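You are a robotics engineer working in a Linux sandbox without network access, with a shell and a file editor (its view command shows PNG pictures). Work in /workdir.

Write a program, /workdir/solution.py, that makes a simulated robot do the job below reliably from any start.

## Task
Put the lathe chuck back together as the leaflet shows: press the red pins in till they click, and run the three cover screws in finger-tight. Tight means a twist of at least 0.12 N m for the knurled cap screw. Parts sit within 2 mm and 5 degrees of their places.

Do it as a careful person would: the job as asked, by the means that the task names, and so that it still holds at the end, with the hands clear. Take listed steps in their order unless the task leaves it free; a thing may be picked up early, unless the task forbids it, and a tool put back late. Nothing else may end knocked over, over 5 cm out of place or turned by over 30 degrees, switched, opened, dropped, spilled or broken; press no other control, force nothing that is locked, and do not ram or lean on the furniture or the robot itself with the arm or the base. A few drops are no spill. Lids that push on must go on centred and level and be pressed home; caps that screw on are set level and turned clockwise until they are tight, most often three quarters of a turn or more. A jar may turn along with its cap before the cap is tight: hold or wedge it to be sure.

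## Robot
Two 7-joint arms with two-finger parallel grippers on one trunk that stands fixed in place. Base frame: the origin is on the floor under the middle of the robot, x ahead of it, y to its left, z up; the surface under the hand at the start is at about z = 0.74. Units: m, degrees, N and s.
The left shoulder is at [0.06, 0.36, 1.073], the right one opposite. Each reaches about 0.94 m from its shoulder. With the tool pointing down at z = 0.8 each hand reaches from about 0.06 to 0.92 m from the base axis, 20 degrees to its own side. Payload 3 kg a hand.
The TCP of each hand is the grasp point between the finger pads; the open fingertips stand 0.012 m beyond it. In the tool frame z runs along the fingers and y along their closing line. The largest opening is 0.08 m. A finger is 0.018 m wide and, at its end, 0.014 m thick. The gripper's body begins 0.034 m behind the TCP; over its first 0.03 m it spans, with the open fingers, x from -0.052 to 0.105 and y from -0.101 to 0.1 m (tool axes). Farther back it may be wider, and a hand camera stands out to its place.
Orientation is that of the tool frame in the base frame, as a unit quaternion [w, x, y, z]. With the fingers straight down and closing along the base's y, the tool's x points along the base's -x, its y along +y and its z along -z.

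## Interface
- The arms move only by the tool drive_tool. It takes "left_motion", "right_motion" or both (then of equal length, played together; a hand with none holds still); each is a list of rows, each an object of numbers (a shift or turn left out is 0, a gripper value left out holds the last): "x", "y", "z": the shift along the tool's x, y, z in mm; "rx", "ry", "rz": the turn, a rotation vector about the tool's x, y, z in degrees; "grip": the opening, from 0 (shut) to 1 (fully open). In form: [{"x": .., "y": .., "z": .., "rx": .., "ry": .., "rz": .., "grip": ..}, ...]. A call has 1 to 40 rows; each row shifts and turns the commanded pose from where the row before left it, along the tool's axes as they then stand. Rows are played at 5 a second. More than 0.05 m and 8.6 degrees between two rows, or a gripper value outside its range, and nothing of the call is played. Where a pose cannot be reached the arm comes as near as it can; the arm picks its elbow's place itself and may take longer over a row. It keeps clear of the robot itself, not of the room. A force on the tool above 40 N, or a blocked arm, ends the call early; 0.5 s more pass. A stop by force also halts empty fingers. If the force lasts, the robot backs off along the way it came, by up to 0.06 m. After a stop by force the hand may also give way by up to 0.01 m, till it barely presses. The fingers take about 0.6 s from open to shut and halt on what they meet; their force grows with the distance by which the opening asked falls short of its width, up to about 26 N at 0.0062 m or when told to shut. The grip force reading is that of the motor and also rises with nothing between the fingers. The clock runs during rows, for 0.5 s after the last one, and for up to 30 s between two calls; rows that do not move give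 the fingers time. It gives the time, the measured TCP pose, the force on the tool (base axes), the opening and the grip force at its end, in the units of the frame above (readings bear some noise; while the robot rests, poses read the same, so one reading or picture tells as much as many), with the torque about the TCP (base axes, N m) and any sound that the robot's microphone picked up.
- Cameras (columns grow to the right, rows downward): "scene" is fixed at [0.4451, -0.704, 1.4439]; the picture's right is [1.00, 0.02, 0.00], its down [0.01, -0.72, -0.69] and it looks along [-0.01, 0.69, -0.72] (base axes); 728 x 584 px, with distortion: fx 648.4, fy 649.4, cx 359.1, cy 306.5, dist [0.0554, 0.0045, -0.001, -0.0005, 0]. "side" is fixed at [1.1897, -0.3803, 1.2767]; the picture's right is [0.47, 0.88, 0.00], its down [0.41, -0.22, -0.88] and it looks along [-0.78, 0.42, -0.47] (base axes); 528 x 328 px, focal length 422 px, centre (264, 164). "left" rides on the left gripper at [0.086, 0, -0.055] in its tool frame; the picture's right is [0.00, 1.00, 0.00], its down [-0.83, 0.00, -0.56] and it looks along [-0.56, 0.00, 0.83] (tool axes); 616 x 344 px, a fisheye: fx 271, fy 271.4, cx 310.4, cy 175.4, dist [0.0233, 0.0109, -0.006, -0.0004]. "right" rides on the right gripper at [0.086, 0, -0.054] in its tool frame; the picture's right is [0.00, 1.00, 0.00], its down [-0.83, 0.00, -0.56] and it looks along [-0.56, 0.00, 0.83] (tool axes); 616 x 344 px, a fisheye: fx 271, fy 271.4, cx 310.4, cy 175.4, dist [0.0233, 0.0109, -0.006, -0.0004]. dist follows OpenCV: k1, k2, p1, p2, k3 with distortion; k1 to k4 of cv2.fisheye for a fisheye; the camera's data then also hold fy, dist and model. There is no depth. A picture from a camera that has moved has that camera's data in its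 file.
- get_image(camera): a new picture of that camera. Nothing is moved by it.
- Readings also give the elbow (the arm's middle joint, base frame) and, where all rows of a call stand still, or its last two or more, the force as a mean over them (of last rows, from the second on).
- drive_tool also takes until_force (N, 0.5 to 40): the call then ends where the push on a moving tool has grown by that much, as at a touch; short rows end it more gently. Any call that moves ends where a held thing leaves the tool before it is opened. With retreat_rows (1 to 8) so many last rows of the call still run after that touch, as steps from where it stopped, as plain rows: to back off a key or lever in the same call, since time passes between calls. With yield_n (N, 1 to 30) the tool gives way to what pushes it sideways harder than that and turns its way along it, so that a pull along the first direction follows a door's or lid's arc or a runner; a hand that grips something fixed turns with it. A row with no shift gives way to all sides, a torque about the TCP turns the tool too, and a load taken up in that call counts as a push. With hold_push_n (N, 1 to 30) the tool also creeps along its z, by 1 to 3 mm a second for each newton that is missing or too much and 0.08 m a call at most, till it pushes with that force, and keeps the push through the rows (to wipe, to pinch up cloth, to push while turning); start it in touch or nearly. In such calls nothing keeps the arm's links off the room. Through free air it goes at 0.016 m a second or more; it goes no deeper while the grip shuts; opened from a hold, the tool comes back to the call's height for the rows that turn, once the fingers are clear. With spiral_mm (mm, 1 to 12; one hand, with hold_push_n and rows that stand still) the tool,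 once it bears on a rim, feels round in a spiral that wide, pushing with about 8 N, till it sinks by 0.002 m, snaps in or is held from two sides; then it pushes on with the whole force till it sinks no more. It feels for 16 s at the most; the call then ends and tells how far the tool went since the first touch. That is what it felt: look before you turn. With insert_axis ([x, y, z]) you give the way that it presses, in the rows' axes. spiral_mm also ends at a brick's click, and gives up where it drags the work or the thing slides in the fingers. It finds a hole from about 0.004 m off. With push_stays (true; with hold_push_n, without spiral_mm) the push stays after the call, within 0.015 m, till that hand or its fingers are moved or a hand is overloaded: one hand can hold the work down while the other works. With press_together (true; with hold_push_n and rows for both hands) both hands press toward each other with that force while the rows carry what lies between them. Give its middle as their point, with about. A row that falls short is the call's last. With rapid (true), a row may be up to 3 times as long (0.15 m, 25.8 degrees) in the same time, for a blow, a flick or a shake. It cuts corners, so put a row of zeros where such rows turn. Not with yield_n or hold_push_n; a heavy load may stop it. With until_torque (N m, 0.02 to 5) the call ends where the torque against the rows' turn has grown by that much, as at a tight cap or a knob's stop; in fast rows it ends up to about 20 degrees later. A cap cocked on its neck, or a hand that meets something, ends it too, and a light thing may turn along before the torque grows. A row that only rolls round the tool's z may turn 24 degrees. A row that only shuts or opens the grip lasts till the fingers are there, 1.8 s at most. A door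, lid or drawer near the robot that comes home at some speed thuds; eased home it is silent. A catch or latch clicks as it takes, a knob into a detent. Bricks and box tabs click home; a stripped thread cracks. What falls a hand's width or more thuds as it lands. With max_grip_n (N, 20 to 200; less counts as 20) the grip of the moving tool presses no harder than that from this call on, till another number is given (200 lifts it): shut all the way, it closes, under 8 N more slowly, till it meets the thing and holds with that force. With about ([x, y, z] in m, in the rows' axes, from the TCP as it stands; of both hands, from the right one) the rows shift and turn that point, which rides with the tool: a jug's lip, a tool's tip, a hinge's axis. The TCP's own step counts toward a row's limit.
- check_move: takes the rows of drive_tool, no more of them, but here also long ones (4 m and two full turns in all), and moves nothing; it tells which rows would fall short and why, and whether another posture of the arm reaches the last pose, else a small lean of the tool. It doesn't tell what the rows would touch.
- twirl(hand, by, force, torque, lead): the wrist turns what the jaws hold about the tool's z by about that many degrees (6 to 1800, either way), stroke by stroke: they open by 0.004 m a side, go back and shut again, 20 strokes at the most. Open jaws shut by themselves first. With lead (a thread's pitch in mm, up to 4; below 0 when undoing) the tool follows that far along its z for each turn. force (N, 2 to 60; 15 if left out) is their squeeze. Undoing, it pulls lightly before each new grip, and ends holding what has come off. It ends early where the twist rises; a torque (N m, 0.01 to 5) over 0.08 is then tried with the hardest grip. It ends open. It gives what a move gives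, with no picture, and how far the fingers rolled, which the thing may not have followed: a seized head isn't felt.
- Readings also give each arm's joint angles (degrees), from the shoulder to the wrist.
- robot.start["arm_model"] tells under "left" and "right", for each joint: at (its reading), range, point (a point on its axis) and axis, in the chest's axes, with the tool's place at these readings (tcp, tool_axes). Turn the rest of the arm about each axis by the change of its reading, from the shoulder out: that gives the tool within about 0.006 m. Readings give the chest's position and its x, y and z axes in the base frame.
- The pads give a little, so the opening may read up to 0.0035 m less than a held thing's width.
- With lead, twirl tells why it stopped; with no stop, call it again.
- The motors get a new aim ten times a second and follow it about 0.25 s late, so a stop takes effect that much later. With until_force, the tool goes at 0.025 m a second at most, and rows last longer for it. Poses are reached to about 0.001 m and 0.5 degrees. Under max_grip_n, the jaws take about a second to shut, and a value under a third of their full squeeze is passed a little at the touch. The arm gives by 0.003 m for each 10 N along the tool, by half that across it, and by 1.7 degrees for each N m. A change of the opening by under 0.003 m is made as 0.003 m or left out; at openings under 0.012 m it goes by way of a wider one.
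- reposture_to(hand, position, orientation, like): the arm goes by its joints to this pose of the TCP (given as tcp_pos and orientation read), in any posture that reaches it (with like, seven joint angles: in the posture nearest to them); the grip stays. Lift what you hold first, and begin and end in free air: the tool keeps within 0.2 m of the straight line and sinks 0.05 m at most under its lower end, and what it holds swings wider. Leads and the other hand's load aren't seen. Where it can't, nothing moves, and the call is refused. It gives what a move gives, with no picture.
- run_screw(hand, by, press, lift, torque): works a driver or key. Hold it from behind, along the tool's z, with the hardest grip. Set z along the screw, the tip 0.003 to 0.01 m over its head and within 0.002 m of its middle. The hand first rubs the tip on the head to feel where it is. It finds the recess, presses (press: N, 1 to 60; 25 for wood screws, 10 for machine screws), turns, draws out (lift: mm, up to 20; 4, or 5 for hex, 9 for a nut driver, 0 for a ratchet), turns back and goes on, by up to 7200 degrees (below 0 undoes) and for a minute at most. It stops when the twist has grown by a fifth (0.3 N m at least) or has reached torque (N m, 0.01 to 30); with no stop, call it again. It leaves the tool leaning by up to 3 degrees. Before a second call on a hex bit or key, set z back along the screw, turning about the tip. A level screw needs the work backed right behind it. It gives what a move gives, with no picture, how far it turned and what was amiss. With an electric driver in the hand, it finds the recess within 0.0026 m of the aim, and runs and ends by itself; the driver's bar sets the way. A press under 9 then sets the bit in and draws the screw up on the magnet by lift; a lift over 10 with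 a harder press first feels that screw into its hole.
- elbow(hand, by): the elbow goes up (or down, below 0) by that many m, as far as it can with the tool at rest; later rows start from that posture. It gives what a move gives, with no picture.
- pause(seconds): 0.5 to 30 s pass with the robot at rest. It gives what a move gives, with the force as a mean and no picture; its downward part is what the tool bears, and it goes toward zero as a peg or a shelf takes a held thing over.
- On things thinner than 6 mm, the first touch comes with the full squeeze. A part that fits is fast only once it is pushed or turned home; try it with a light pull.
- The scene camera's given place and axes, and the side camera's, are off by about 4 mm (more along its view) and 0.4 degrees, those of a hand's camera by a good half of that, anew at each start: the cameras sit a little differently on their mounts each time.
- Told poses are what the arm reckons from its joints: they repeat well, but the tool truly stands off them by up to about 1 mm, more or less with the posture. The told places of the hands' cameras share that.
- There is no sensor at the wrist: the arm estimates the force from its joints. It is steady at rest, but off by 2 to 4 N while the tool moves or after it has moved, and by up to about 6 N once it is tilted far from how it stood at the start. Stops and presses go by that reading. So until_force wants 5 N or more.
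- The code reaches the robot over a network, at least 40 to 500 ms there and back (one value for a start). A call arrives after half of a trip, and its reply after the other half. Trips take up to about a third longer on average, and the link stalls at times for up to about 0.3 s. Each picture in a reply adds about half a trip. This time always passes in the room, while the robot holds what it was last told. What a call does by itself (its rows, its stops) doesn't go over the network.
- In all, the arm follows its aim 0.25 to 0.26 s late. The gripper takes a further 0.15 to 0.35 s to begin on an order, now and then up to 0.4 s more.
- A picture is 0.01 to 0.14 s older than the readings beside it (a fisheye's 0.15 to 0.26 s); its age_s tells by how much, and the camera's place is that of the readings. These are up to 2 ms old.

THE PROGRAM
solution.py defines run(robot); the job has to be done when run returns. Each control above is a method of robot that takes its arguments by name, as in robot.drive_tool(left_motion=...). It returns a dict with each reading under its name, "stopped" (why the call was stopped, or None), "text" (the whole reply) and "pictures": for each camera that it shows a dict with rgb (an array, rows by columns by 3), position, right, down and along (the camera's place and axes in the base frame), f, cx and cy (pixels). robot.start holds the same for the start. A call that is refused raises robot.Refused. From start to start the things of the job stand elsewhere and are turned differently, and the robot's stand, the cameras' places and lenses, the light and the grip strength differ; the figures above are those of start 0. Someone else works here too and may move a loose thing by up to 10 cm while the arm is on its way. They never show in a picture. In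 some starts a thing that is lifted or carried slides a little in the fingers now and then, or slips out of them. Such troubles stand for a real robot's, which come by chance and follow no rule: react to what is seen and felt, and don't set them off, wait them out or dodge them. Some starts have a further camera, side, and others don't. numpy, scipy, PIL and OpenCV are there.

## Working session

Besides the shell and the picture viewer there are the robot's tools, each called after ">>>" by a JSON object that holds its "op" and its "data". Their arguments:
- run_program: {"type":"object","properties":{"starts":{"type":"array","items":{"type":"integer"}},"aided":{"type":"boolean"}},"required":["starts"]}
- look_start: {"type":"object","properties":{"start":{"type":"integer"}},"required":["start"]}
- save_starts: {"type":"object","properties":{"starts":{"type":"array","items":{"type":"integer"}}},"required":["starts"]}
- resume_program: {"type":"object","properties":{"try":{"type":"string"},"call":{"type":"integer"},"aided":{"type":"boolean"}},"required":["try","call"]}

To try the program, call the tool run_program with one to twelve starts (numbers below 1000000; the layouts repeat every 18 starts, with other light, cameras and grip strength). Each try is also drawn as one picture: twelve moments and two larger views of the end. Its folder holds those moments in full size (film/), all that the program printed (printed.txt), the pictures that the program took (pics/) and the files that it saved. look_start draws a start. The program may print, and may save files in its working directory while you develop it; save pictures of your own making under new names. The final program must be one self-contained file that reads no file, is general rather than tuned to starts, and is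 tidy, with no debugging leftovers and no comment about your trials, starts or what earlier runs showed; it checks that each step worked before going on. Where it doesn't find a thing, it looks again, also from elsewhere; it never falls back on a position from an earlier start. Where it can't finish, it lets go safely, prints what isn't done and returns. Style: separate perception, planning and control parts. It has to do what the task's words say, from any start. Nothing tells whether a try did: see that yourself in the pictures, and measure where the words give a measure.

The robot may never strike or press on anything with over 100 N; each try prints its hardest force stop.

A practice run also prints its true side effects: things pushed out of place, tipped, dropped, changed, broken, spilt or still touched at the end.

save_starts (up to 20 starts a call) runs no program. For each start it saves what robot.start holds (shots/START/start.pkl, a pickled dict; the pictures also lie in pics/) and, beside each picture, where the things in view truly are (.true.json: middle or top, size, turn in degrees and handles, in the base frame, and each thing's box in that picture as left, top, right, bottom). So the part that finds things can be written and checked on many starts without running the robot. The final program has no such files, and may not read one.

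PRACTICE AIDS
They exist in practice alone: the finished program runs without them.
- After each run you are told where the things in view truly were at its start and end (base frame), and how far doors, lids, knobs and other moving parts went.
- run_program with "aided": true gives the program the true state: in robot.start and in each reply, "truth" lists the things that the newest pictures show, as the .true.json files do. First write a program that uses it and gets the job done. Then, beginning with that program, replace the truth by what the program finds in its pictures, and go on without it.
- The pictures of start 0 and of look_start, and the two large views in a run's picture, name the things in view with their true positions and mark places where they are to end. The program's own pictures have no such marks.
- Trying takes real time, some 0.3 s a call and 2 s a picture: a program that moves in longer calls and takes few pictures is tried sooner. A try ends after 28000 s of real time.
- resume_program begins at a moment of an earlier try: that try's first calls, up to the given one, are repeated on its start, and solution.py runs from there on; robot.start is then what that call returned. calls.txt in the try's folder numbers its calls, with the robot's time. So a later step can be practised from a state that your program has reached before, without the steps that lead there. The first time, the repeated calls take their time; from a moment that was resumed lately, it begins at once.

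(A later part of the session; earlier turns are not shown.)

```bash
cd /workdir && cat dev/lg.sh; cat dev/tail.py; cat src/h_control.py
```

```text
#!/bin/bash
# lg.sh run from_time to_time : compact log (skips bulk single fits)
awk -v a=$2 -v b=$3 '{t=substr($0,1,6)+0} t>=a && t<=b' runs/$1/log.txt | awk '/FIT[0-9]+ .* moved \[/ {n++; last=$0; next} {if(n){ if(n<=2) print last; else print "   ..." n " fits"; n=0} print}' | cut -c1-${4:-190}


# ---- development hooks (not in the final program) ----
import pickle as _pk, time as _time, traceback as _tb
_REC={'views':[],'fits':[]}; _LOG=[]; _DEPTH=[0]; _LINK=[None]
np.set_printoptions(precision=2,suppress=True,linewidth=200)
def log(*a):
    t=_LINK[0].reply.get('time',0) if _LINK[0] else 0
    _LOG.append('%6.1f '%t+' '.join(str(round(float(x),2)) if isinstance(x,(float,np.floating)) else str(x) for x in a))
def _flush():
    open('log.txt','w').write('\n'.join(_LOG)+'\n'); _pk.dump(_REC,open('rec.pkl','wb'))
_N=[0]
_call=Link.call
def _lcall(self,tool,**kw):
    _LINK[0]=self; _N[0]+=1
    try: r=_call(self,tool,**kw)
    except Setback as e: log('#%d'%_N[0],'REFUSED',tool,kw if tool!='drive_tool' else '',e); raise
    side=kw.get('hand') or ('left' if 'left_motion' in kw else 'right'); rows=kw.get(side+'_motion',[])
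    opt={k:v for k,v in kw.items() if k not in ('left_motion','right_motion','hand','position','orientation','like','insert_axis')}
    import re
    extra=[re.sub(r'stopped in row (\d+) \(\w+ hand\): the (force on the tool changed|torque).*',r'STOP\1',l)[:200] for l in r['text'].split('\n') if l and not l.startswith(('left_','right_','time','chest','left joints','right joints','stops so far'))]
    log(' #%d'%_N[0],side[0],'J' if tool!='drive_tool' else 'g' if 'grip' in rows[0] else 'm%d'%len(rows),np.round(1000*np.array(r[side+'_tcp_pos']),1),'F',np.round(r[side+'_force'],1),'w',1000*r[side+'_width'],np.round(r[side+'_joint angles']).astype(int) if tool!='drive_tool' else 'j7 %d'%r[side+'_joint angles'][6],' '.join('%s=%s'%(k[-6:],v) for k,v in opt.items()),' | '.join(extra))
    return r
Link.call=_lcall
_TRUTH=[None]
def _look(self):
    r=self.link.robot.get_image(camera=self.side); _TRUTH[0]=r.get('truth')
    v=View(r['pictures'][self.side],self.tool,self.mount,self.opening); _REC['views'][-1]['load']=self.load and (self.load[0].name,self.load[1]); return v
Arm.look=_look
_View=View.__init__
def _vinit(self,picture,tool,mount,opening):
    _View(self,picture,tool,mount,opening); _N[0]+=1; self.id=len(_REC['views'])
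    _REC['views'].append(dict(call=_N[0],tool=tool,opening=opening,told=np.array([picture[k] for k in ('right','down','along','position')]),truth=_TRUTH[0]))
View.__init__=_vinit
def _wrapfit(fn):
    def f(shape,views,guess,spread,*a,**k):
        _DEPTH[0]+=1
        try: r=fn(shape,views,guess,spread,*a,**k)
        finally: _DEPTH[0]-=1
        if _DEPTH[0]==0:
            g=np.array(guess); one=g if g.ndim==2 else None
            _REC['fits'].append(dict(fn=fn.__name__,shape=shape.name,views=[(v.id,v.tool,v.mount,v.opening) for v in views],guess=g,spread=spread,a=a,k=k,pose=r.pose,score=r.score))
            log('FIT%d'%(len(_REC['fits'])-1),shape.name,'pics',[_REC['views'][v.id]['call'] for v in views],'at',place(r.pose),'axis',axis_of(r.pose),'score',r.score,'moved' if one is not None else '',difference(one,r.pose) if one is not None else '')
        return r
    return f
fit_shape=_wrapfit(fit_shape); best_fit=_wrapfit(best_fit)
_sb=Setback.__init__
def _sbinit(self,*a): _sb(self,*a); log('SETBACK',*a)
Setback.__init__=_sbinit
_run=run
def run(robot):
    t=_time.process_time()
    try: _run(robot)
    except Exception: log(_tb.format_exc()); print(_tb.format_exc()[-900:])
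    finally:
        _flush(); print('cpu %.0f'%(_time.process_time()-t),'calls',_N[0],'pics',len(_REC['views']))
# ======================================================================================================
# Control: one arm's moves, grip and camera
# ======================================================================================================

class Link:
    """The robot, and its latest readings."""

    def __init__(self, robot):
        self.robot, self.reply = robot, robot.start

    def heard(self, sound):
        return any(line.startswith("heard") and sound in line for line in self.reply["text"].splitlines())

    def call(self, tool, **arguments):
        try:
            self.reply = getattr(self.robot, tool)(**arguments)
        except self.robot.Refused as refusal:
            raise NoWay("the robot refused a move: %s" % refusal) from refusal
        return self.reply


class Arm:
    def __init__(self, link, planner, side, kinematics):
        self.link, self.planner, self.side, self.kinematics = link, planner, side, kinematics
        self.sign, self.other, self.parked = 1 if side == "left" else -1, None, False
        self.mount, self.mount_score = CAMERA_MOUNT, 0.0
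        self.chuck = None  # the chuck's pose by this arm's own reckoning
        self.load = None  # (shape, pose in the tool's frame) of what it holds
        self.way_out = []  # poses through which it can leave the tight place it is in

    def reading(self, name):
        return np.array(self.link.reply["%s_%s" % (self.side, name)], float)

    @property
    def tool(self):
        w, x, y, z = self.reading("orientation")
        return frame(Rotation.from_quat([x, y, z, w]).as_matrix(), 1000 * self.reading("tcp_pos"))

    @property
    def joints(self):
        return self.reading("joint angles")

    @property
    def opening(self):
        return 1000 * float(self.reading("width"))

    def look(self):
        picture = self.link.robot.get_image(camera=self.side)["pictures"][self.side]
        return View(picture, self.tool, self.mount, self.opening)

    def call(self, tool, **arguments):
        """Runs one of the robot's moves, and tells why it was stopped, if it was."""
        self.parked = False
        stopped = self.link.call(tool, **arguments)["stopped"]
        if self.load and self.opening < 2.5:
            shape, self.load = self.load[0], None
            raise Lost("the %s slipped out of the fingers" % shape.name)
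        return stopped

    def drive(self, rows, **options):
        return self.call("drive_tool", **{self.side + "_motion": rows}, **options)

    def grip(self, opening):
        if abs(opening - self.opening) > 1.5:
            self.drive([{"grip": float(np.clip(opening / FULL_OPENING, 0, 1))}])

    def close_on(self, width):
        """Shuts the fingers, and tells whether they hold something of this width, or of any if it is None."""
        self.grip(0)
        return self.opening > 2.5 if width is None else -3.2 < self.opening - width < 1

    def release(self, opening):
        self.load = None
        self.grip(opening)

    def rows_through(self, poses):
        steps = [difference(a, b) for a, b in zip([self.tool] + list(poses), poses)]
        return [dict(zip(("x", "y", "z", "rx", "ry", "rz"), map(float, step))) for step in steps]

    def rows_to(self, goal, step):
        change = difference(self.tool, goal)
        count = int(np.clip(np.ceil(max(np.linalg.norm(change[:3]) / step, np.linalg.norm(change[3:]) / 8)), 1, 39))
        return self.rows_through(self.tool @ motion(change * np.linspace(0, 1, count + 1)[1:, None])) + [{}]

    def move(self, goal, step=25.0):
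        """A straight move through free air."""
        stopped = self.drive(self.rows_to(goal, step))
        if stopped:
            raise Setback("a move of the %s hand was stopped: %s" % (self.side, stopped))

    def settle(self, goal, within=0.8):
        """Moves to a goal nearby and works off what error is left."""
        for gain in (1, 0.7, 0.7):
            error = difference(self.tool, goal)
            if np.linalg.norm(error[:3]) < within and np.linalg.norm(error[3:]) < 0.7 * within:
                break
            self.move(self.tool @ motion(gain * error), 15)

    def feel(self, goal, force, step=3.0):
        """Moves towards the goal until it meets this force; tells how far short of the goal it ended."""
        way, short = unit(place(goal) - place(self.tool)), np.inf
        for _ in range(4):
            stopped = self.drive(self.rows_to(goal, step), until_force=force)
            before, short = short, float((place(goal) - place(self.tool)) @ way)
            if not stopped or short < 1 or before - short < 0.8:
                break
        return short

    def search(self, way, force, width):
        """Presses along a direction of the base frame and feels round in a spiral for the hole."""
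        self.drive([{}] * 4, hold_push_n=force, spiral_mm=width, insert_axis=list(map(float, way @ self.tool[:3, :3])))

    def withdraw(self):
        while self.way_out:
            self.move(self.way_out.pop(0), 15)

    def reposture(self, pose, joints):
        x, y, z, w = map(float, Rotation.from_matrix(pose[:3, :3]).as_quat())
        stopped = self.call("reposture_to", hand=self.side, position=list(map(float, place(pose) / 1000)),
                            orientation=[w, x, y, z], like=list(map(float, joints)))
        if stopped:
            raise Setback("a move of the %s hand was stopped: %s" % (self.side, stopped))

    def travel(self, goal):
        """Goes to a pose by a planned route, and by another one if the robot refuses that."""
        refused = []
        while len(refused) < 8:
            stops, leg = self.planner.route(self, goal, refused), np.zeros((2, 7))
            try:
                for pose, joints in stops:
                    if joints is not None:
                        leg = np.array([self.joints, joints])
                        self.reposture(pose, joints)
                    elif np.abs(difference(self.tool, pose)).max() > 3:
                        self.move(pose)
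                return
            except NoWay:
                refused.append(leg)
        raise NoWay("the robot refuses every way for the %s hand" % self.side)

    def travel_to_any(self, goals):
        for goal in goals:
            with suppress(NoWay):
                return self.travel(goal)
        raise NoWay("the %s hand cannot get there" % self.side)

    def park(self):
        if not self.parked:
            self.travel(downward(vector(400, 470 * self.sign, 1050), 180))
            self.parked = True

    def take_turn(self):
        """Has the other hand make room; if this one hems it in, this one leaves first."""
        try:
            self.other.park()
        except NoWay:
            self.park()
            self.other.park()

    def close_views(self, target, distances, ignore=()):
        """Two pictures of a place from different sides."""
        self.take_turn()
        self.grip(FULL_OPENING)
        views = []
        for _ in range(2):
            self.travel_to_any(self.planner.viewpoints(self, target, views, distances, ignore))
            views.append(self.look())
        return views
```

```bash
cd /workdir && for s in 1809 1817; do echo == $s; grep -n "tight with" runs/022_start$s/printed.txt runs/022_start$s/log.txt | head; done; head -c 1500 runs/022_start1809/log.txt; tail -5 runs/022_start1809/calls.txt
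```

```text
== 1809
runs/022_start1809/printed.txt:1:Setback with the screw: it is tight with its head 2.1 mm up.
runs/022_start1809/log.txt:719: 799.1 SETBACK it is tight with its head 2.1 mm up
== 1817
runs/022_start1817/printed.txt:1:Setback with the screw: it is tight with its head 5.4 mm up.
runs/022_start1817/log.txt:1008:1161.8 SETBACK it is tight with its head 5.4 mm up
   2.2  #1 r J [ 399.8 -470.3 1050.4] F [0.  0.7 2.4] w 79.9 [ -8 -34 -10 154  -6  59 -13]  
   3.7  #2 l J [ 481.8  199.3 1064.5] F [ 2.2  2.6 -0.6] w 79.9 [  8  -5  10 122   7  81  16]  
   6.4  #4 l J [ 721.6  330.  1065.4] F [-0.9 -0.6  2.3] w 79.9 [  0  37   3  62  -1 100   3]  
   6.4 FIT0 pads pics [3, 5] at [ 88.12  -0.31 -52.56] axis [-0.56 -0.    0.83] score 0.76  
  10.0  #6 l J [ 400.   470.1 1050. ] F [1.1 1.8 1.6] w 79.9 [ -8 -34 -10 154  -6  59 -12]  
  11.9  #7 r J [ 482.4 -200.  1064.4] F [-1.3  1.2  3.2] w 79.9 [  8  -4  10 122   7  82  16]  
  14.5  #9 r J [ 722.2 -330.  1064.8] F [-1.   0.5  1.7] w 79.9 [  0  38   3  62   0 101   3]  
  14.5 FIT1 pads pics [8, 10] at [ 87.2    0.79 -56.97] axis [-0.56  0.    0.83] score 0.74  
  14.5 FIT2 leaflet pics [3, 5, 8, 10] at [789.51 200.2  740.75] axis [0. 0. 1.] score 0.42  
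  14.5 FIT3 chuck pics [3, 5, 8, 10] at [521.56  98.82 809.22] axis [-0. -0.  1.] score 0.54  
  14.5 FIT4 chuck pics [3, 5, 8, 10] at [521.57  98.82 809.21] axis [-0. -0.  1.] score 0.54  
  14.5 FIT5 block pics [3, 5, 8, 10] at [ 465.96 -161.42  740.05] axis [-0.  0.  1.] score 0.6  
  14.5 FIT6 scroll gear pics [3, 5, 8, 10] at [506.62 283.69 739.34] axis [-0.01 -0.01  1.  ] score 0.46  
  14.5 FIT7 thrust ring pics [3, 5, 8, 10] at [372.18 104.9  739.7 ] axis [0.   0.02 1.  ] score 0.59  
  14.5 FIT8 cover pics [3, 5, 8, 10] at [520.23 471.86 739.23] axis [-0. -0.  1.] score 0.38  
  26.5  #11 r J [520.6  93.6 890. ] F [1.2 0.1 1.3] w 79653 1201.7 s drive_tool
654 1202.6 s drive_tool
655 1203.6 s drive_tool
656 1204.8 s drive_tool
657 1207.4 s reposture_to
```

```bash
cd /workdir && dev/lg.sh 022_start1809 740 850 260
```

```text
 740.3  #405 r J [ 399.7 -470.4 1049.7] F [0.2 1.8 1. ] w 21.6 [ -7 -34 -10 154  -7  59 -13]  
 743.5  #406 l J [460.4 100.8 878.4] F [ 2.2 -1.4  0.7] w 15.4 [ 20   8  13 142  -4  30  72]  
 744.7  #407 l m3 [460.3 100.5 853.3] F [ 1.8 -0.6  2.2] w 15.4 j7 72  
   ...6 fits
 745.8  #409 l m2 [460.5 100.6 849.2] F [1.4 0.1 3.3] w 15.4 j7 71  
 746.8  #410 l m2 [460.8 100.6 846. ] F [ 1.3 -0.2  3.1] w 15.4 j7 71  
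 748.6  #411 l m6 [460.9 100.5 835.6] F [ 2.7 -0.3  2.8] w 15.4 j7 72 _force=8 STOP6
 749.5  #412 l m2 [460.9 100.5 835.6] F [2.1 0.4 5.8] w 15.1 j7 71 _force=8 
 756.1  #413 l m30 [459.5 100.6 834.5] F [2.6 0.2 1.3] w 15.1 j7 -143 torque=0.3 
 757.6  #414 l g [459.5 100.6 834.5] F [ 2.3 -0.3  1.2] w 23.2 j7 -143  
 760.4  #415 l m11 [459.4 100.9 834. ] F [-1.2  0.9  0.2] w 23.2 j7 73  
 761.4  #416 l m2 [459.9  99.5 835. ] F [0.4 0.5 0.1] w 23.2 j7 71  
 762.6  #417 l g [459.6  99.7 835. ] F [-1.3  1.8  0. ] w 15.1 j7 72  
 766.3  #418 l m10 [460.6  99.7 834.2] F [5.  0.5 3.1] w 15.1 j7 -144 torque=0.3 
 767.7  #419 l g [459.9  99.4 834.2] F [2.2 0.2 3.2] w 23.2 j7 -144  
 770.6  #420 l m11 [460.3  99.8 834. ] F [1.9 0.7 1.8] w 23.2 j7 72  
 771.7  #421 l g [459.9  99.8 833.9] F [0.  0.9 0.5] w 15.1 j7 72  
 775.6  #422 l m10 [460.4  99.8 833. ] F [2.3 0.5 1.2] w 15.1 j7 -144 torque=0.3 
 777.1  #423 l g [460.4  99.8 833. ] F [ 2.2 -0.2  1.2] w 23.2 j7 -144  
 779.8  #424 l m11 [459.9  99.8 832.8] F [1.8 0.1 1.1] w 23.2 j7 72  
 780.8  #425 l g [459.9 100.  834.4] F [0.8 0.6 3.8] w 13.5 j7 71  
 784.2  #426 l m10 [460.2 100.2 833.5] F [ 0.4 -0.1  1.4] w 13.5 j7 -92 torque=0.3 STOP8
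 785.3  #427 l g [460.3 100.1 833.5] F [ 0.7 -0.2  1.5] w 23.5 j7 -92  
 787.5  #428 l m8 [459.8  99.8 833.4] F [0.6 0.8 0.1] w 23.5 j7 73  
 788.5  #429 l m2 [460.8 100.5 832.4] F [1.5 0.1 1.8] w 23.5 j7 71  
 789.6  #430 l g [460.6 100.6 833.5] F [1.5 1.1 3.9] w 13.8 j7 71  
 790.9  #431 l m10 [460.6 100.4 833.6] F [ 1.4 -0.4  2. ] w 13.5 j7 59 torque=0.15 STOP4
 792.1  #432 l g [460.6 100.4 833.6] F [ 1.5 -0.6  1.8] w 23.5 j7 59  
 793.2  #433 l m3 [460.4 100.1 849. ] F [1.  0.8 0.2] w 23.5 j7 58  
 794.4  #434 l g [460.4 100.1 849. ] F [1.  0.8 0.2] w 0.0 j7 58  
 796.8  #435 l m12 [460.7 100.3 839.4] F [2.1 1.4 2.3] w 0.0 j7 59 _force=7 STOP9
 798.1  #436 l m6 [460.6 100.2 839.5] F [2.2 1.2 1.6] w 0.0 j7 59 _force=7 STOP4
 799.1  #437 l m2 [459.8 100.  848.6] F [1.7 0.7 0.6] w 0.0 j7 58  
 799.1 NOTE height 2.09
 799.1 SETBACK it is tight with its head 2.1 mm up
 800.1  #438 l m2 [460.5 100.6 849.8] F [1.7 0.9 1.4] w 0.0 j7 58  
 801.2  #439 l m3 [459.3 100.  874.3] F [1.4 2.1 1.3] w 0.0 j7 58  
 803.8  #440 l J [ 400.2  469.9 1050.1] F [ 3.2 -1.8 -0.6] w 0.0 [ -7 -33 -10 154  -6  60 -12]  
 806.7  #441 l J [460.1  99.9 873.6] F [2.1 1.2 4.4] w 0.0 [ 18   9  14 142  -5  30  72]  
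 807.8  #442 l m3 [460.  100.7 849.6] F [-1.2  0.4  3.8] w 0.0 j7 73  
 810.5  #443 l m12 [460.1 100.9 839.4] F [ 0.7 -0.1  2.9] w 0.0 j7 74 _force=7 STOP10
 811.8  #444 l m6 [460.1 100.8 839.4] F [ 0.  -0.4  4. ] w 0.0 j7 73 _force=7 STOP4
 812.8  #445 l m2 [460.3  99.9 849. ] F [ 1.2  0.7 -0.3] w 0.0 j7 73  
 812.8 NOTE height 2.0
 814.0  #446 l g [460.3 100.  849. ] F [ 1.1  0.6 -0.3] w 23.0 j7 73  
 814.7  #447 l m1 [460.3  99.9 849. ] F [ 1.2  0.6 -0.2] w 23.0 j7 73  
 815.9  #448 l m3 [460.1 100.5 831.7] F [ 1.9 -1.3  0.7] w 23.0 j7 74  
 817.1  #449 l g [460.4 100.1 831.8] F [ 2.7 -2.9  0.6] w 15.1 j7 74  
 821.2  #450 l m10 [460.1 100.3 831.4] F [ 1.7 -2.   2.7] w 15.1 j7 -140 torque=0.3 
 822.4  #451 l g [460.1 100.4 831.4] F [ 2.4 -1.5  2.7] w 23.2 j7 -140  
 825.2  #452 l m11 [460.3 100.6 830.6] F [ 0.8 -0.7  1.5] w 23.2 j7 74  
 826.4  #453 l g [460.6 100.5 830.8] F [ 1.4 -1.   2.3] w 15.1 j7 73  
 828.9  #454 l m10 [459.6 100.3 830. ] F [-0.5 -0.4  2.2] w 15.1 j7 -140 torque=0.3 
 830.4  #455 l g [460.5 100.6 830. ] F [1.5 1.  1.9] w 23.2 j7 -140  
 833.0  #456 l m10 [460.3 100.5 829.5] F [ 1.8 -0.7  0. ] w 23.2 j7 74  
 834.1  #457 l g [460.4 100.3 829.5] F [ 1.8 -1.3 -0.3] w 15.1 j7 73  
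 837.9  #458 l m10 [461.   99.7 829.3] F [ 2.9 -2.5  2.7] w 15.1 j7 -140 torque=0.3 
 839.1  #459 l g [460.7 100.7 829.3] F [-0.1 -1.6  0.7] w 23.2 j7 -141  
 841.9  #460 l m11 [460.7 100.3 829.1] F [ 0.2  0.5 -0.8] w 23.2 j7 74  
 842.9  #461 l m2 [459.7  99.9 829.9] F [ 1.2  0.4 -1.9] w 23.2 j7 73  
 844.1  #462 l g [459.8  99.7 829.9] F [ 1.3  0.2 -1. ] w 15.1 j7 73  
 845.0  #463 l m10 [459.8  99.8 829.9] F [ 0.2 -0.6 -1.3] w 15.4 j7 72 torque=0.15 STOP2
 846.6  #464 l g [459.8  99.8 829.9] F [ 0.6  0.1 -1.4] w 23.2 j7 72  
 847.8  #465 l m3 [460.  100.6 849. ] F [ 0.8  0.1 -1.3] w 23.2 j7 71  
 849.0  #466 l g [460.  100.6 849. ] F [ 0.8  0.2 -1.3] w 0.0 j7 71  
```

```bash
cd /workdir && cat src/g_grasps.py
```

```text
# ======================================================================================================
# Planning: how parts are taken, passed on and put in their places
# ======================================================================================================

HOVER, HEAD_GRIP, PINION_GRIP = 45.0, 14.0, 6.0

# Tool poses that close from `opening` on a part `width` wide (None if unknown), and how awkward each one is.
Grips = namedtuple("Grips", "tools width opening cost")
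Grasp = namedtuple("Grasp", "arm tool width opening direct")


class Seat:
    """A place in the chuck, at an angle round it, and the part that has been set into it."""

    def __init__(self, shape, angle=0):
        self.shape, self.angle, self.part, self.arm, self.done = shape, angle, None, None, False

    def pose(self, chuck, short=0.0):
        """The part's pose when it is home, or short of that by so much."""
        if isinstance(self.shape, Disc):
            return chuck @ upright((self.shape.seat + short) * Z, self.angle)
        if self.shape is PINION:
            home = lying(PINION_HOME * heading(self.angle) - BORE_DEPTH * Z, self.angle + 180)
        else:
            home = lying(HOLE_CIRCLE * heading(self.angle) + (self.shape is SCREW) * EAR_TOP * Z, self.angle, -90)
        return chuck @ home @ shift(z=-short)

    def fingertips(self, chuck, height, yaw):
        """The tool's pose with its fingertips this far over where the head of the pin or screw is to end."""
        return downward(place(self.pose(chuck, height)) + (FINGERTIP - self.shape.back) * Z, yaw)

    def holds(self, part, chuck):
        """Whether the part is in this seat, if not yet home."""
        off = inverse(self.pose(chuck)) @ part.pose
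        return level_distance(place(off), 0) < 2.5 and angle_between(axis_of(off), Z) < 8 and abs(off[2, 3]) < self.let_go + 3

    @property
    def entry(self):
        """How far short of home the part is lined up with its place."""
        if isinstance(self.shape, Disc):
            return 14 - self.shape.seat
        return self.shape.tip + (RIM_RADIUS - PINION_HOME + 6 if self.shape is PINION else 6)

    @property
    def let_go(self):
        """How far short of home the fingers let go of it."""
        return {PINION: 14.0, PIN: 5.0, SCREW: 6.7}.get(self.shape, 0.0)

    @property
    def release_opening(self):
        return self.shape.width + 7

    @property
    def rolls(self):
        """The turns about its own axis with which the part may go in."""
        return {COVER: PIN_ANGLES, PINION: (0, -7, 7, -13, 13)}.get(self.shape, tuple(range(0, 360, 30)))


def pinch(point, yaw, pitch):
    """Tool poses whose fingertips reach down to the point and no lower, however they lean."""
    corner = 5 * np.abs(np.sin(np.radians(pitch)))
    return downward(point + vector(z=corner), yaw, pitch) @ shift(x=4 * np.sign(pitch), z=-FINGERTIP)


def astride(shape):
    """The tool's pose, in the frame of a rod that lies flat, with which the rod is taken to be put in: a pinion by
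    its outer collar, a pin or screw by its shank with the head left free."""
    above, along = (8.6, PINION_GRIP) if shape is PINION else (FINGERTIP + 1.2 - shape.radius, PAD_HALF + 2)
    return frame(np.stack([Z, Y, -X], 1), vector(above, 0, along))


def direct_grips(part):
    """Grips from which the part can go on to its seat. A disc is taken by its hub."""
    shape = part.shape
    if isinstance(shape, Disc):
        yaw, pitch = combinations(np.arange(0, 360, 15), (0, 15, 30, -15))
        return [Grips(part.pose @ pinch((shape.grip_height - FINGERTIP) * Z, yaw, pitch), shape.width,
                      shape.width + spare, cost + np.abs(pitch) / 8 + (shape is COVER) * np.abs(wrap(yaw, 120)) / 30)
                for spare, cost in ((20, 0), (8, 1.5))]
    if shape is PINION:
        roll, flip = combinations((0, -7, 7, -13, 13), (0, 180))
        tools = part.pose @ turn(Z, roll) @ shift(np.abs(roll) / 8) @ astride(shape) @ turn(Z, flip)
        return [Grips(tools, shape.width, shape.width + 12, np.abs(roll) / 4)]
    if abs(90 - angle_between(axis_of(part.pose), Z)) > 5:
        return []
    return [Grips((part.pose @ astride(shape))[None], shape.shank, shape.shank + spare, np.array([cost]))
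            for spare, cost in ((12, 0), (6, 1))]


def rough_grips(part, turns, width=None):
    """Grips that can only move a rod to where it lies better, with the hand turned from its axis by these angles.
    They aim to have the rod deep between the pads and near their middle."""
    shape = part.shape
    turned, pitch, sideways, outward = combinations(turns, (-22, -11, 0, 6, 12, 18, 25, 34, 45), (-5.5, 0, 5.5),
                                                    (5.5, 7, 8.5, 9.8))
    bearing = yaw_of(part.pose, 2) + turned
    along = shape.head + (shape.middle - shape.head) * np.abs(heading(turned)[:, 1]) * np.hypot(*axis_of(part.pose)[:2])
    aim, across = apply(part.pose, along[:, None] * Z), heading(bearing + 90)
    reach = ((apply(part.pose, shape.skin) - aim[:, None]) * across[:, None]).sum(-1)
    aim += across * (reach.max(1) + reach.min(1))[:, None] / 2
    tools = downward(aim, bearing, pitch) @ shift(x=-sideways, z=-outward)
    cost = np.abs(pitch) / 25 + outward / 2 + np.abs(sideways) / 5 + np.ptp(reach, axis=1) / 4
    return [Grips(tools, width, np.ptp(reach, axis=1).max() + spare, cost + 8 / spare) for spare in (10, 5)]


def grip_choices(part):
    """Kinds of grips, from the best to the last resort, and whether they are direct."""
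    yield True, direct_grips(part)
    if isinstance(part.shape, Rod):
        rise = abs(90 - angle_between(axis_of(part.pose), Z))
        square = rough_grips(part, range(0, 360, 30) if rise > 70 else (0, 180, 12, -12, 168, 192), part.shape.width)
        yield False, square + (rough_grips(part, (90, 270)) if rise < 25 and part.shape is not PINION else [])
        yield False, rough_grips(part, [turned for turned in range(0, 360, 15) if turned % 180])


def lowering(load, opening):
    """The tool's pitch, and its height over the table, at which its load rests best there; and how ill it rests."""
    shape, held = load
    pitch = np.arange(-45, 46)
    tools, (points, keep) = downward(np.zeros(3), 0, pitch), hand_balls(opening, load)
    needed = keep - apply(tools, points)[..., 2]
    height, drop = needed.max(1), needed.max(1) - needed[:, keep == 0].max(1)
    lean = angle_between(axis_of(tools @ held), Z)
    cost = drop + (lean if isinstance(shape, Disc) else np.abs(lean - 89.5)) / 8 + np.abs(pitch) / 60
    return pitch[cost.argmin()], height[cost.argmin()], cost.min()


def approach_costs(planner, arm, tools, opening, ignore=(), height=HOVER):
    """The cost of each tool pose, if it can also be reached straight down from that height."""
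    cost = planner.costs(arm, tools, opening, ignore, wish=4)[0]
    for share in (0.35, 1):
        kept = np.flatnonzero(np.isfinite(cost))
        cost[kept] += 0.1 * planner.costs(arm, raised(tools[kept], share * height), opening, ignore)[0]
    return cost


def placing_costs(planner, arm, seat, helds):
    """The cost of putting in a part held in each of these ways, for each roll with which it may go in."""
    def tools(short):
        return (seat.pose(planner.scene.chuck, short) @ turn(Z, seat.rolls) @ inverse(helds)[:, None]).reshape(-1, 4, 4)

    cost = planner.costs(arm, tools(seat.let_go), seat.shape.width, wish=0.5)[0]
    cost += approach_costs(planner, arm, tools(seat.entry), seat.release_opening)
    return (cost / 2 + angle_between(axis_of(tools(0)), -Z) / 10).reshape(len(helds), -1)


def misses(scene, tools):
    """How often the fingers have got no hold in about these poses."""
    return sum(((np.linalg.norm(place(tools) - place(missed), axis=1) < 4)
                & (angle_between(axis_of(tools, 0), axis_of(missed, 0)) < 9) for missed in scene.misses),
               np.zeros(len(tools), int))


def plan_grasp(planner, arms, part, seat):
    """The best grasp from which the part can go on to its seat, or failing that, one that can move it."""
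    for direct, families in grip_choices(part):
        options = []
        for rank, arm in enumerate(arms):
            for grips in families:
                cost = grips.cost + approach_costs(planner, arm, grips.tools, grips.opening, [part]) + 0.7 * rank
                cost += np.array([0, 3, np.inf])[np.minimum(misses(planner.scene, grips.tools), 2)]
                best = [i for i in np.argsort(cost)[:12 if direct else 60] if np.isfinite(cost[i])]
                helds = inverse(grips.tools[best]) @ part.pose
                if not direct:
                    cost[best] += [lowering((part.shape, held), grips.opening)[2] for held in helds]
                elif best and part.shape not in (PIN, SCREW):
                    cost[best] += placing_costs(planner, arm, seat, helds).min(1)
                options += [(cost[i], Grasp(arm, grips.tools[i], grips.width, grips.opening, direct))
                            for i in best if np.isfinite(cost[i])]
        if options:
            return min(options, key=lambda option: option[0])[1]
    raise Setback("no hand can get at the %s" % part.shape.name)


def plan_set_down(planner, arm):
    """A tool pose that lays the load on a free piece of the table, where it is easy to take again."""
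    (shape, held), opening = arm.load, min(arm.opening + 8, FULL_OPENING)
    pitch, height, _ = lowering(arm.load, opening)
    spots, chosen_spots = planner.scene.free_table, []
    remoteness = (level_distance(spots, place(arm.tool)) + 2 * level_distance(spots, vector(540, 250 * arm.sign))
                  + 1e3 * (planner.scene.clearance(spots + 8 * Z) < min(shape.radius + 40, 58))
                  + 4 * np.maximum(200 - level_distance(spots, place(planner.scene.chuck)), 0)
                  + 10 * sum(np.maximum(440 - level_distance(spots, shoulder), 0) for shoulder in planner.shoulders))
    while len(chosen_spots) < 12 and len(spots):
        chosen_spots.append(spots[remoteness.argmin()])
        remoteness = remoteness + 1e4 * (level_distance(spots, chosen_spots[-1]) < 50)
    rank, yaw = combinations(range(len(chosen_spots)), range(0, 360, 30))
    tools = downward(np.reshape(chosen_spots, (-1, 3))[rank] + (height + 0.2) * Z, yaw, pitch)
    cost = approach_costs(planner, arm, tools, opening) + rank / 3
    if isinstance(shape, Rod):
        rest = lying(place(tools @ held) * [1, 1, 0] + (TABLE + shape.radius) * Z, yaw_of(tools @ held, 2))
        cost += sum(np.minimum(planner.costs(arm, rest @ turn(X, swing) @ astride(shape), 30, wish=20)[0], 8)
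                    for swing in (-20, 0, 20)) / 3
    if not np.isfinite(cost).any():
        raise Setback("there is no free place to lay the %s down" % shape.name)
    return tools[cost.argmin()]


def plan_meeting(planner, holder, towards):
    """The pose in which one hand offers the head of its pin or screw, and the pose, in that part's frame,
    in which the other hand takes it with its fingers crossed to the first one's."""
    scene, taker = planner.scene, holder.other
    x, y, z, yaw, flip = combinations(np.arange(380, 660, 45), holder.sign * np.arange(-90, 231, 40), (850, 890, 950),
                                      (-20, 0, 20), (90, 270))
    spots = vector(x, y, z)
    cost = (level_distance(spots, towards) + level_distance(spots, place(holder.tool)) / 3 + 2 * (z - 850)) / 150
    cost += 6 * ramp(level_distance(spots, place(scene.chuck)), 150, 80) + (scene.support(spots) > TABLE) + np.abs(yaw) / 40
    offers, takes = downward(spots, 90 * holder.sign + yaw, -45), shift(z=-HEAD_GRIP) @ turn(Z, flip)
    for batch in np.array_split(np.argsort(cost), 8):
        taking = offers[batch] @ holder.load[1] @ takes[batch]
        total = cost[batch] + planner.costs(holder, offers[batch], 25, wish=35)[0]
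        total += (planner.costs(taker, taking, 25, wish=35)[0] + planner.costs(taker, taking @ shift(z=-70), 25)[0]) / 2
        if np.isfinite(total).any():
            return offers[batch[total.argmin()]], takes[batch[total.argmin()]]
    raise Setback("the hands find no place to meet")


def plan_stroke(planner, arm, seat):
    """The yaw at which the hand begins each clockwise stroke on a screw, and how far the stroke goes."""
    yaws = -np.arange(0, 360, 12)
    tools = downward(place(seat.pose(planner.scene.chuck)) + (HEAD_GRIP + 2) * Z, yaws)
    cost, joints = planner.costs(arm, tools, seat.release_opening)
    low, high = arm.kinematics.limits[6]
    ease = np.where(np.isfinite(cost), np.minimum(joints[:, 6] - low, high - joints[:, 6]) - 30, -1)
    for length in range(240, 47, -24):
        least = np.min([np.roll(ease, -step) for step in range(length // 12 + 1)], 0)
        if least.max() > 0:
            return yaws[least.argmax()], length
    raise Setback("there is no room to turn the screw")
```

```bash
cd /workdir && cat src/b_shapes.py
```

```text
# ======================================================================================================
# Known shapes
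# ======================================================================================================

# A tint is the way a surface stands out from its surroundings, in (log red/green, log blue/green, log light).
ANY, RED, GREEN, ORANGE, BEIGE, DARK, STEEL = range(7)
TINTS = np.array([[0, 0, 0], [2, 1.2, 0], [-2.5, -2.5, 0], [2.5, -2.5, 0], [0, -7, 0], [0, 0, -2.5], [5, -5, 0]])

# Points along edges. An edge with a drop tops a wall, whose foot is the outline where the wall faces the eye.
Edges = namedtuple("Edges", "point tangent outward drop inside outside")


def joined(pieces):
    return Edges(*map(np.concatenate, zip(*pieces)))


def chosen(edges, keep):
    return Edges(*(field[keep] for field in edges))


def edges_at(point, tangent, outward, inside=ANY, outside=ANY, drop=0.0):
    ones = np.ones(len(point), int)
    return Edges(point, tangent * ones[:, None], outward * ones[:, None], drop * ones, inside * ones, outside * ones)


def line_edges(start, end, outward, count, inside, drop=0.0):
    start, end = np.asarray(start, float), np.asarray(end, float)
    along = (np.arange(count)[:, None] + 0.5) / count
    return edges_at(start + along * (end - start), unit(end - start), outward, inside, drop=drop)


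def circle_edges(centre, radius, inside=ANY, drop=0.0, hole=False, count=None):
    count = count or int(np.clip(2.5 * radius, 16, 72))
    radial = heading(360 * (np.arange(count) + 0.5) / count)
    return edges_at(centre + radius * radial, np.cross(Z, radial), -radial if hole else radial, inside, drop=drop)


class Shape:
    """A solid of revolution about z, given by the corners (z, radius, tint of the face that follows),
    with further edges of its own. `blank` tells where on it no edge is to be looked for, and `least_score` how well
    it has to fit a picture to be believed."""

    def __init__(self, name, profile=(), extra=(), blank=None, least_score=0.22):
        self.name, self.extra, self.blank, self.least_score = name, list(extra), blank, least_score
        corners = np.array(profile, float).reshape(-1, 3)
        self.z, self.r, self.tint = corners[:, 0], corners[:, 1], corners[:-1, 2].astype(int)
        self.rims = [circle_edges(z * Z, r) for z, r in zip(self.z, self.r) if r > 0]

    @property
    def skin(self):
        """Points all over the shape."""
        return np.vstack([edges.point[::2] for edges in self.rims + self.extra])

    def top_at(self, radius):
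        """The height of the solid's upper face at these distances from its axis."""
        share = (radius[..., None] - self.r[:-1]) / (np.diff(self.r) + 1e-9)
        return np.where((share >= 0) & (share <= 1), self.z[:-1] + share * np.diff(self.z), -np.inf).max(-1)

    def first_hit(self, eye, targets):
        """How far along the way from the eye to each target the solid is met (1 at the target), and its tint."""
        rise = np.where(np.diff(self.z) == 0, 1e-3, np.diff(self.z))
        slope, way = np.diff(self.r) / rise, (targets - eye)[:, None, :]
        r_eye, r_way = self.r[:-1] + slope * (eye[2] - self.z[:-1]), slope * way[..., 2]
        a = way[..., 0] ** 2 + way[..., 1] ** 2 - r_way ** 2
        b = way[..., 0] * eye[0] + way[..., 1] * eye[1] - r_eye * r_way
        square = b ** 2 - a * (eye[0] ** 2 + eye[1] ** 2 - r_eye ** 2)
        t = (-b + np.array([-1, 1])[:, None, None] * np.sqrt(np.abs(square))) / (a + 1e-12)
        share = (eye[2] + t * way[..., 2] - self.z[:-1]) / rise
        t = np.where((square > 0) & (share >= 0) & (share <= 1) & (t > 0), t, np.inf).min(0)
        return t.min(1), np.where(np.isfinite(t.min(1)), self.tint[t.argmin(1)], ANY)

    def flanks(self, eye):
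        """The lines along which the eye grazes the round faces."""
        out, bearing = np.hypot(eye[0], eye[1]) + 1e-9, np.degrees(np.arctan2(eye[1], eye[0]))
        for z0, z1, r0, r1 in zip(self.z, self.z[1:], self.r, self.r[1:]):
            cosine = (r0 + (r1 - r0) * (eye[2] - z0) / (z1 - z0)) / out if abs(z1 - z0) > 3 else 1
            for side in (-1, 1) if abs(cosine) < 1 else ():
                radial = heading(bearing + side * np.degrees(np.arccos(cosine)))
                yield line_edges(z0 * Z + r0 * radial, z1 * Z + r1 * radial, radial, 6, ANY)

    def outline(self, eye):
        """The edges that an eye at this place in the shape's frame sees, with the tints on both sides."""
        pieces = [e._replace(point=e.point - Z * (e.drop * (((eye - e.point) * e.outward).sum(1) > 0))[:, None])
                  for e in self.extra]
        if not self.rims:
            return joined(pieces)
        own = joined(self.rims + list(self.flanks(eye)))
        if self.blank:
            own = chosen(own, ~self.blank(own.point))
        across = unit(np.cross(own.point - eye, own.tangent))
        own = own._replace(outward=across, inside=self.first_hit(eye, own.point - 0.4 * across)[1],
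                           outside=self.first_hit(eye, own.point + 0.4 * across)[1])
        edges = joined([own] + pieces)
        hidden_by = (1 - self.first_hit(eye, edges.point)[0]) * np.linalg.norm(edges.point - eye, axis=1)
        return chosen(edges, hidden_by < 0.6)

    def distance(self, points):
        """The distance from points in the shape's frame to a stack of cylinders that holds it."""
        return np.min([tube_distance(points, min(z0, z1), max(z0, z1), max(r0, r1))
                       for z0, z1, r0, r1 in zip(self.z, self.z[1:], self.r, self.r[1:]) if z1 > z0 + 3], 0)


class Rod(Shape):
    """A pin, screw or pinion: z runs from its thick end to the end that goes in first.
    `head` is the z of the thick part's middle, `shank` the width of the thin part."""

    def __init__(self, name, profile, head, shank=None, **more):
        super().__init__(name, profile, **more)
        self.back, self.tip, self.radius = self.z.min(), self.z.max(), self.r.max()
        self.head, self.shank, self.width = head, shank, 2 * self.radius
        self.middle = (self.back + self.tip) / 2


class Disc(Shape):
    """The gear, ring or cover, with z up from its underside. It is held by its hub, which is `width` across, with the
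    TCP at grip_height, and its underside comes to rest at seat, measured up from the chuck's rim."""

    def __init__(self, name, profile, width, grip_height, seat, **more):
        super().__init__(name, profile, **more)
        self.width, self.grip_height, self.seat, self.head = width, grip_height, seat, grip_height - 8
        self.back, self.tip, self.middle = 0.0, self.z.max(), self.z.max() / 2
        self.radius = level_distance(self.skin, 0).max()

    def distance(self, points):
        return np.minimum(super().distance(points), tube_distance(points, 0, 8, self.radius))


TABLE = 740.0
RIM_HEIGHT, PLATE_HEIGHT = 70.0, 10.0
PLATE_TOP, CAVITY_FLOOR = PLATE_HEIGHT - RIM_HEIGHT, -36.0
RIM_RADIUS, CAVITY_RADIUS, PLATE_RADIUS, HOLE_CIRCLE = 69.3, 50.6, 97.5, 60.0
PIN_ANGLES, SCREW_ANGLES = (0, 120, 240), (60, 180, 300)
BORE_DEPTH, PINION_HOME, EAR_TOP, SCREW_PITCH = 16.0, 72.0, 5.0, 1.5
BLOCK_SIZE, BLOCK_STEPS = (157.0, 210.0), (10.0, 18.0)
CRADLE_PLACES, CRADLE_HEIGHT, RAIL_HEIGHT = (-65, 0, 65), 21.0, 16.3
BLOCK_HOLES = vector(*combinations((13, 58.5), CRADLE_PLACES, BLOCK_STEPS[1]))
LEAFLET_SIZE = (193.0, 420.0, 265.0)


def under_ear(points):
    bearing = wrap(np.degrees(np.arctan2(points[:, 1], points[:, 0])), 120)
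    return (np.abs(bearing) < 16) & (np.hypot(points[:, 0], points[:, 1]) > 45)


def ear_edges():
    for angle in PIN_ANGLES:
        out, side, top = heading(angle), heading(angle + 90), 7.7 * Z
        yield circle_edges(HOLE_CIRCLE * out + top, 5.5, GREEN, drop=4.2, hole=True, count=20)
        yield line_edges(69.3 * out - 3 * side + top, 69.3 * out + 3 * side + top, out, 3, GREEN, drop=4.2)
        for sign in (-1, 1):
            yield line_edges(53 * out + sign * 12.2 * side + top, 63 * out + sign * 10 * side + top, sign * side,
                             5, GREEN, drop=4.2)


def block_edges():
    (x, y), (low, high) = np.array(BLOCK_SIZE) / 2, BLOCK_STEPS
    yield line_edges((-x, -y, low), (-x, y, low), -X, 24, BEIGE, low)
    yield line_edges((x, -y, high), (x, y, high), X, 24, BEIGE, high)
    for sign in (-1, 1):
        yield line_edges((-x, sign * y, low), (0, sign * y, low), sign * Y, 10, BEIGE, low)
        yield line_edges((0, sign * y, high), (x, sign * y, high), sign * Y, 10, BEIGE, high)
    for hole in BLOCK_HOLES:
        yield circle_edges(hole, 5 if hole[0] > 30 else 3.3, DARK, count=8)


def leaflet_edges():
    x, y, height = LEAFLET_SIZE[0] / 2, LEAFLET_SIZE[1] / 2, LEAFLET_SIZE[2]
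    yield line_edges((-x, -y, 0), (-x, y, 0), -X, 30, STEEL)
    for sign in (-1, 1):
        yield line_edges((-x, sign * y, 0), (-x / 2, sign * y, height / 2), sign * Y, 15, STEEL)


PIN = Rod("red pin", [(-10.7, 0, RED), (-10.7, 5.8, RED), (0, 6.15, RED), (0, 2.85, STEEL), (9.8, 2.85, STEEL),
                      (9.8, 0, ANY)], head=-5.4, shank=6, least_score=0.31)
SCREW = Rod("screw", [(-9.9, 0, DARK), (-9.9, 7.95, DARK), (0, 8.1, DARK), (0, 4.65, DARK), (12.8, 4.0, DARK),
                      (12.8, 0, ANY)], head=-5, shank=8, least_score=0.27,
            extra=[circle_edges(-9.9 * Z, 4.2, DARK, count=12)])
PINION = Rod("pinion", [(0.3, 0, STEEL), (0.3, 8.8, STEEL), (9, 8.8, STEEL), (9, 4.7, STEEL), (18, 4.7, STEEL),
                        (18, 8.9, STEEL), (27, 8.95, DARK), (46.3, 5.45, DARK), (46.3, 0, ANY)], head=13.5,
             least_score=0.21)
GEAR = Disc("scroll gear", [(1, 20.1, DARK), (1.7, 49.65, DARK), (8.8, 49.25, DARK), (10.9, 25.85, DARK),
                            (23.9, 25.6, DARK), (23.7, 20.4, DARK), (1, 20.1, ANY)],
            width=52, grip_height=27, seat=-36.0)
RING = Disc("thrust ring", [(0.5, 20.45, ORANGE), (0.7, 25.8, ORANGE), (8.3, 25.6, ORANGE), (8.2, 20.45, ORANGE),
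                            (0.5, 20.45, ANY)], width=52, grip_height=13.5, seat=-12.0)
COVER = Disc("cover", [(1.4, 14.65, GREEN), (3.6, 52.2, GREEN), (7.9, 51.4, GREEN), (8.3, 26.9, GREEN),
                       (19.6, 26.85, GREEN), (19.7, 15.15, GREEN), (1.4, 14.65, ANY)],
             width=54, grip_height=23, seat=-2.5, extra=ear_edges(), blank=under_ear)
CHUCK = Shape("chuck", [(PLATE_TOP - PLATE_HEIGHT, PLATE_RADIUS, DARK), (PLATE_TOP, PLATE_RADIUS, DARK),
                        (PLATE_TOP, RIM_RADIUS, STEEL), (0, RIM_RADIUS, STEEL), (-0.9, CAVITY_RADIUS, STEEL),
                        (CAVITY_FLOOR, CAVITY_RADIUS, STEEL), (CAVITY_FLOOR, 0, ANY)],
              extra=[circle_edges(HOLE_CIRCLE * heading(angle), radius, DARK)
                     for angles, radius in ((PIN_ANGLES, 3.75), (SCREW_ANGLES, 5.25)) for angle in angles],
              blank=lambda points: (points[:, 2] < -30) & (np.hypot(points[:, 0], points[:, 1]) < RIM_RADIUS + 1))
BLOCK = Shape("block", extra=block_edges())
LEAFLET = Shape("leaflet", extra=leaflet_edges())

# The hand camera in the tool's frame, as drawn; each one sits a little off it.
CAMERA_MOUNT = shift(85.7, 0, -54.3) @ turn(Y, -34.27) @ turn(Z, 90)
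FINGERTIP, PAD_BACK, PAD_HALF, PAD_THICKNESS, FINGER_THICKNESS, FULL_OPENING = 12.0, -6.0, 9.0, 10.0, 14.5, 80.0
PAD_LOOK = (8.35, -4.8, 9.25, 9.65)


def finger_boxes(opening):
    """The fingers as boxes (low corner, high corner) in the tool's frame."""
    steps = np.array([[(-PAD_HALF, 0, PAD_BACK), (PAD_HALF, FINGER_THICKNESS, FINGERTIP)],
                      [(-10, 9, -15), (10, 21, PAD_BACK)], [(-11, 12, -34), (11, 28, -15)]]) + opening / 2 * Y
    return np.concatenate([steps, np.sort(steps * [1, -1, 1], axis=1)])


def pad_shape(opening, mount):
    """The edges of the dark finger pads, in the frame of a camera with this mount."""
    front, back, tip, thickness = PAD_LOOK
    pieces = []
    for sign in (-1, 1):
        inner, outer = sign * (opening / 2 + 3), sign * (opening / 2 + thickness)
        pieces += [line_edges((front, outer, back + 1), (front, outer, tip - 1), sign * Y, 10, DARK),
                   line_edges((2 - PAD_HALF, outer, back), (front - 2, outer, back), sign * Y, 10, DARK),
                   line_edges((front, inner, tip), (front, outer - sign, tip), Z, 8, DARK)]
    edges, to_camera = joined(pieces), inverse(mount)
    return Shape("pads", extra=[edges._replace(point=apply(to_camera, edges.point),
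                                               tangent=edges.tangent @ to_camera[:3, :3].T,
                                               outward=edges.outward @ to_camera[:3, :3].T)])
```

```bash
cd /workdir && dev/lg.sh 022_start1817 1135 1200 200; grep -c "w 13\.[0-9]" runs/022_*/log.txt
```

```text
1136.8  #566 l m6 [500.5  52.7 835.3] F [-1.7  1.5  1.5] w 14.7 j7 76 _force=8 
1140.9  #567 l m30 [500.6  52.4 834.9] F [-1.6 -0.9  0.4] w 14.7 j7 19 torque=0.3 STOP10
1142.3  #568 l g [500.5  52.4 834.9] F [-1.5  0.1  0.3] w 22.9 j7 19  
1143.7  #569 l m3 [500.4  52.6 834.5] F [-0.2  1.3 -0.7] w 22.9 j7 76  
1145.0  #570 l g [500.3  52.8 834.5] F [-0.8  2.5 -0.7] w 14.7 j7 76  
1146.2  #571 l m10 [500.3  52.7 834.3] F [ 0.6  2.8 -1. ] w 14.7 j7 51 torque=0.3 STOP3
1147.5  #572 l g [500.3  52.7 834.3] F [ 0.1  0.8 -1.1] w 22.9 j7 51  
1148.7  #573 l m2 [500.2  52.5 834.1] F [ 0.1  0.9 -0.4] w 22.9 j7 76  
1149.8  #574 l m2 [500.4  52.6 835.5] F [-0.9  1.3 -0.4] w 22.9 j7 76  
1151.3  #575 l g [500.3  52.6 835.5] F [-1.1  1.4 -0.4] w 15.6 j7 76  
1152.7  #576 l m10 [500.3  52.6 835.4] F [ 0.2  1.2 -0.9] w 15.6 j7 66 torque=0.15 STOP3
1154.3  #577 l g [500.2  52.6 835.4] F [ 0.3  0.6 -1. ] w 23.8 j7 66  
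1155.5  #578 l m2 [500.6  52.6 848.8] F [-1.5  0.2 -0.9] w 23.8 j7 65  
1157.0  #579 l g [500.6  52.6 848.8] F [-1.4  0.2 -1. ] w 0.0 j7 65  
1159.0  #580 l m12 [500.9  52.5 843.1] F [-0.7  0.9 -0.1] w 0.0 j7 65 _force=7 STOP6
1160.7  #581 l m8 [500.6  52.7 843.1] F [-0.9  1.7 -1.1] w 0.0 j7 65 _force=7 STOP5
1161.8  #582 l m2 [500.7  52.9 849.1] F [-0.7  0.6  0.4] w 0.0 j7 65  
1161.8 NOTE height 5.45
1161.8 SETBACK it is tight with its head 5.4 mm up
1162.9  #583 l m2 [499.5  52.  849.5] F [ 0.   1.5 -0.3] w 0.0 j7 65  
1164.2  #584 l m3 [500.3  53.1 874.7] F [ 0.1  1.9 -0.7] w 0.0 j7 63  
1167.0  #585 l J [ 399.3  470.1 1050.3] F [ 0.7  1.2 -0.2] w 0.0 [ -7 -34 -11 154  -6  60 -13]  
1170.2  #586 l J [500.3  52.  874.3] F [1.1 1.  0.3] w 0.0 [ 21  17  14 130  -7  34  76]  
1171.5  #587 l m3 [500.2  53.4 849. ] F [-0.5  1.  -0.5] w 0.0 j7 76  
1173.5  #588 l m12 [500.5  52.7 843. ] F [-1.   1.7  0.3] w 0.0 j7 77 _force=7 STOP6
1175.1  #589 l m8 [500.5  52.7 843. ] F [-0.7  1.5  0.7] w 0.0 j7 77 _force=7 STOP4
1176.2  #590 l m2 [500.5  52.8 849.1] F [-1.2  0.9 -0.8] w 0.0 j7 76  
1176.2 NOTE height 5.33
1177.5  #591 l g [500.5  52.8 849.1] F [-1.1  0.8 -0.8] w 23.1 j7 76  
1178.4  #592 l m1 [500.5  52.8 849.2] F [-1.3  1.1 -1.5] w 23.1 j7 76  
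1179.5  #593 l m2 [500.4  52.4 835.3] F [-0.4  1.2  0. ] w 23.1 j7 77  
1180.8  #594 l g [500.5  52.4 835.3] F [0.  1.1 0.3] w 15.6 j7 77  
1184.8  #595 l m10 [500.1  52.8 834.1] F [-0.7  1.2  0. ] w 15.4 j7 -137 torque=0.3 
1186.1  #596 l g [500.2  52.8 834.2] F [-0.4  1.4 -0.1] w 23.5 j7 -137  
1188.8  #597 l m10 [500.7  52.5 834.2] F [0.2 1.1 0. ] w 23.5 j7 77  
1190.2  #598 l g [500.7  52.6 834.1] F [-0.4  0.6  0.5] w 15.4 j7 77  
1193.3  #599 l m10 [499.9  52.7 832.7] F [-3.3  2.4 -0.6] w 15.4 j7 -136 torque=0.3 
1194.6  #600 l g [500.4  52.8 833.5] F [ 0.1  2.  -0.1] w 23.5 j7 -137  
1197.5  #601 l m11 [500.1  52.6 833.4] F [-1.   0.4 -0.2] w 23.5 j7 77  
1198.9  #602 l g [500.1  52.6 833.4] F [-0.9  0.6  0. ] w 15.4 j7 77  
runs/022_start1800/log.txt:8
runs/022_start1801/log.txt:0
runs/022_start1803/log.txt:16
runs/022_start1805/log.txt:2
runs/022_start1806/log.txt:24
runs/022_start1807/log.txt:0
runs/022_start1809/log.txt:8
runs/022_start1811/log.txt:55
runs/022_start1812/log.txt:11
runs/022_start1815/log.txt:11
runs/022_start1816/log.txt:0
runs/022_start1817/log.txt:5
```

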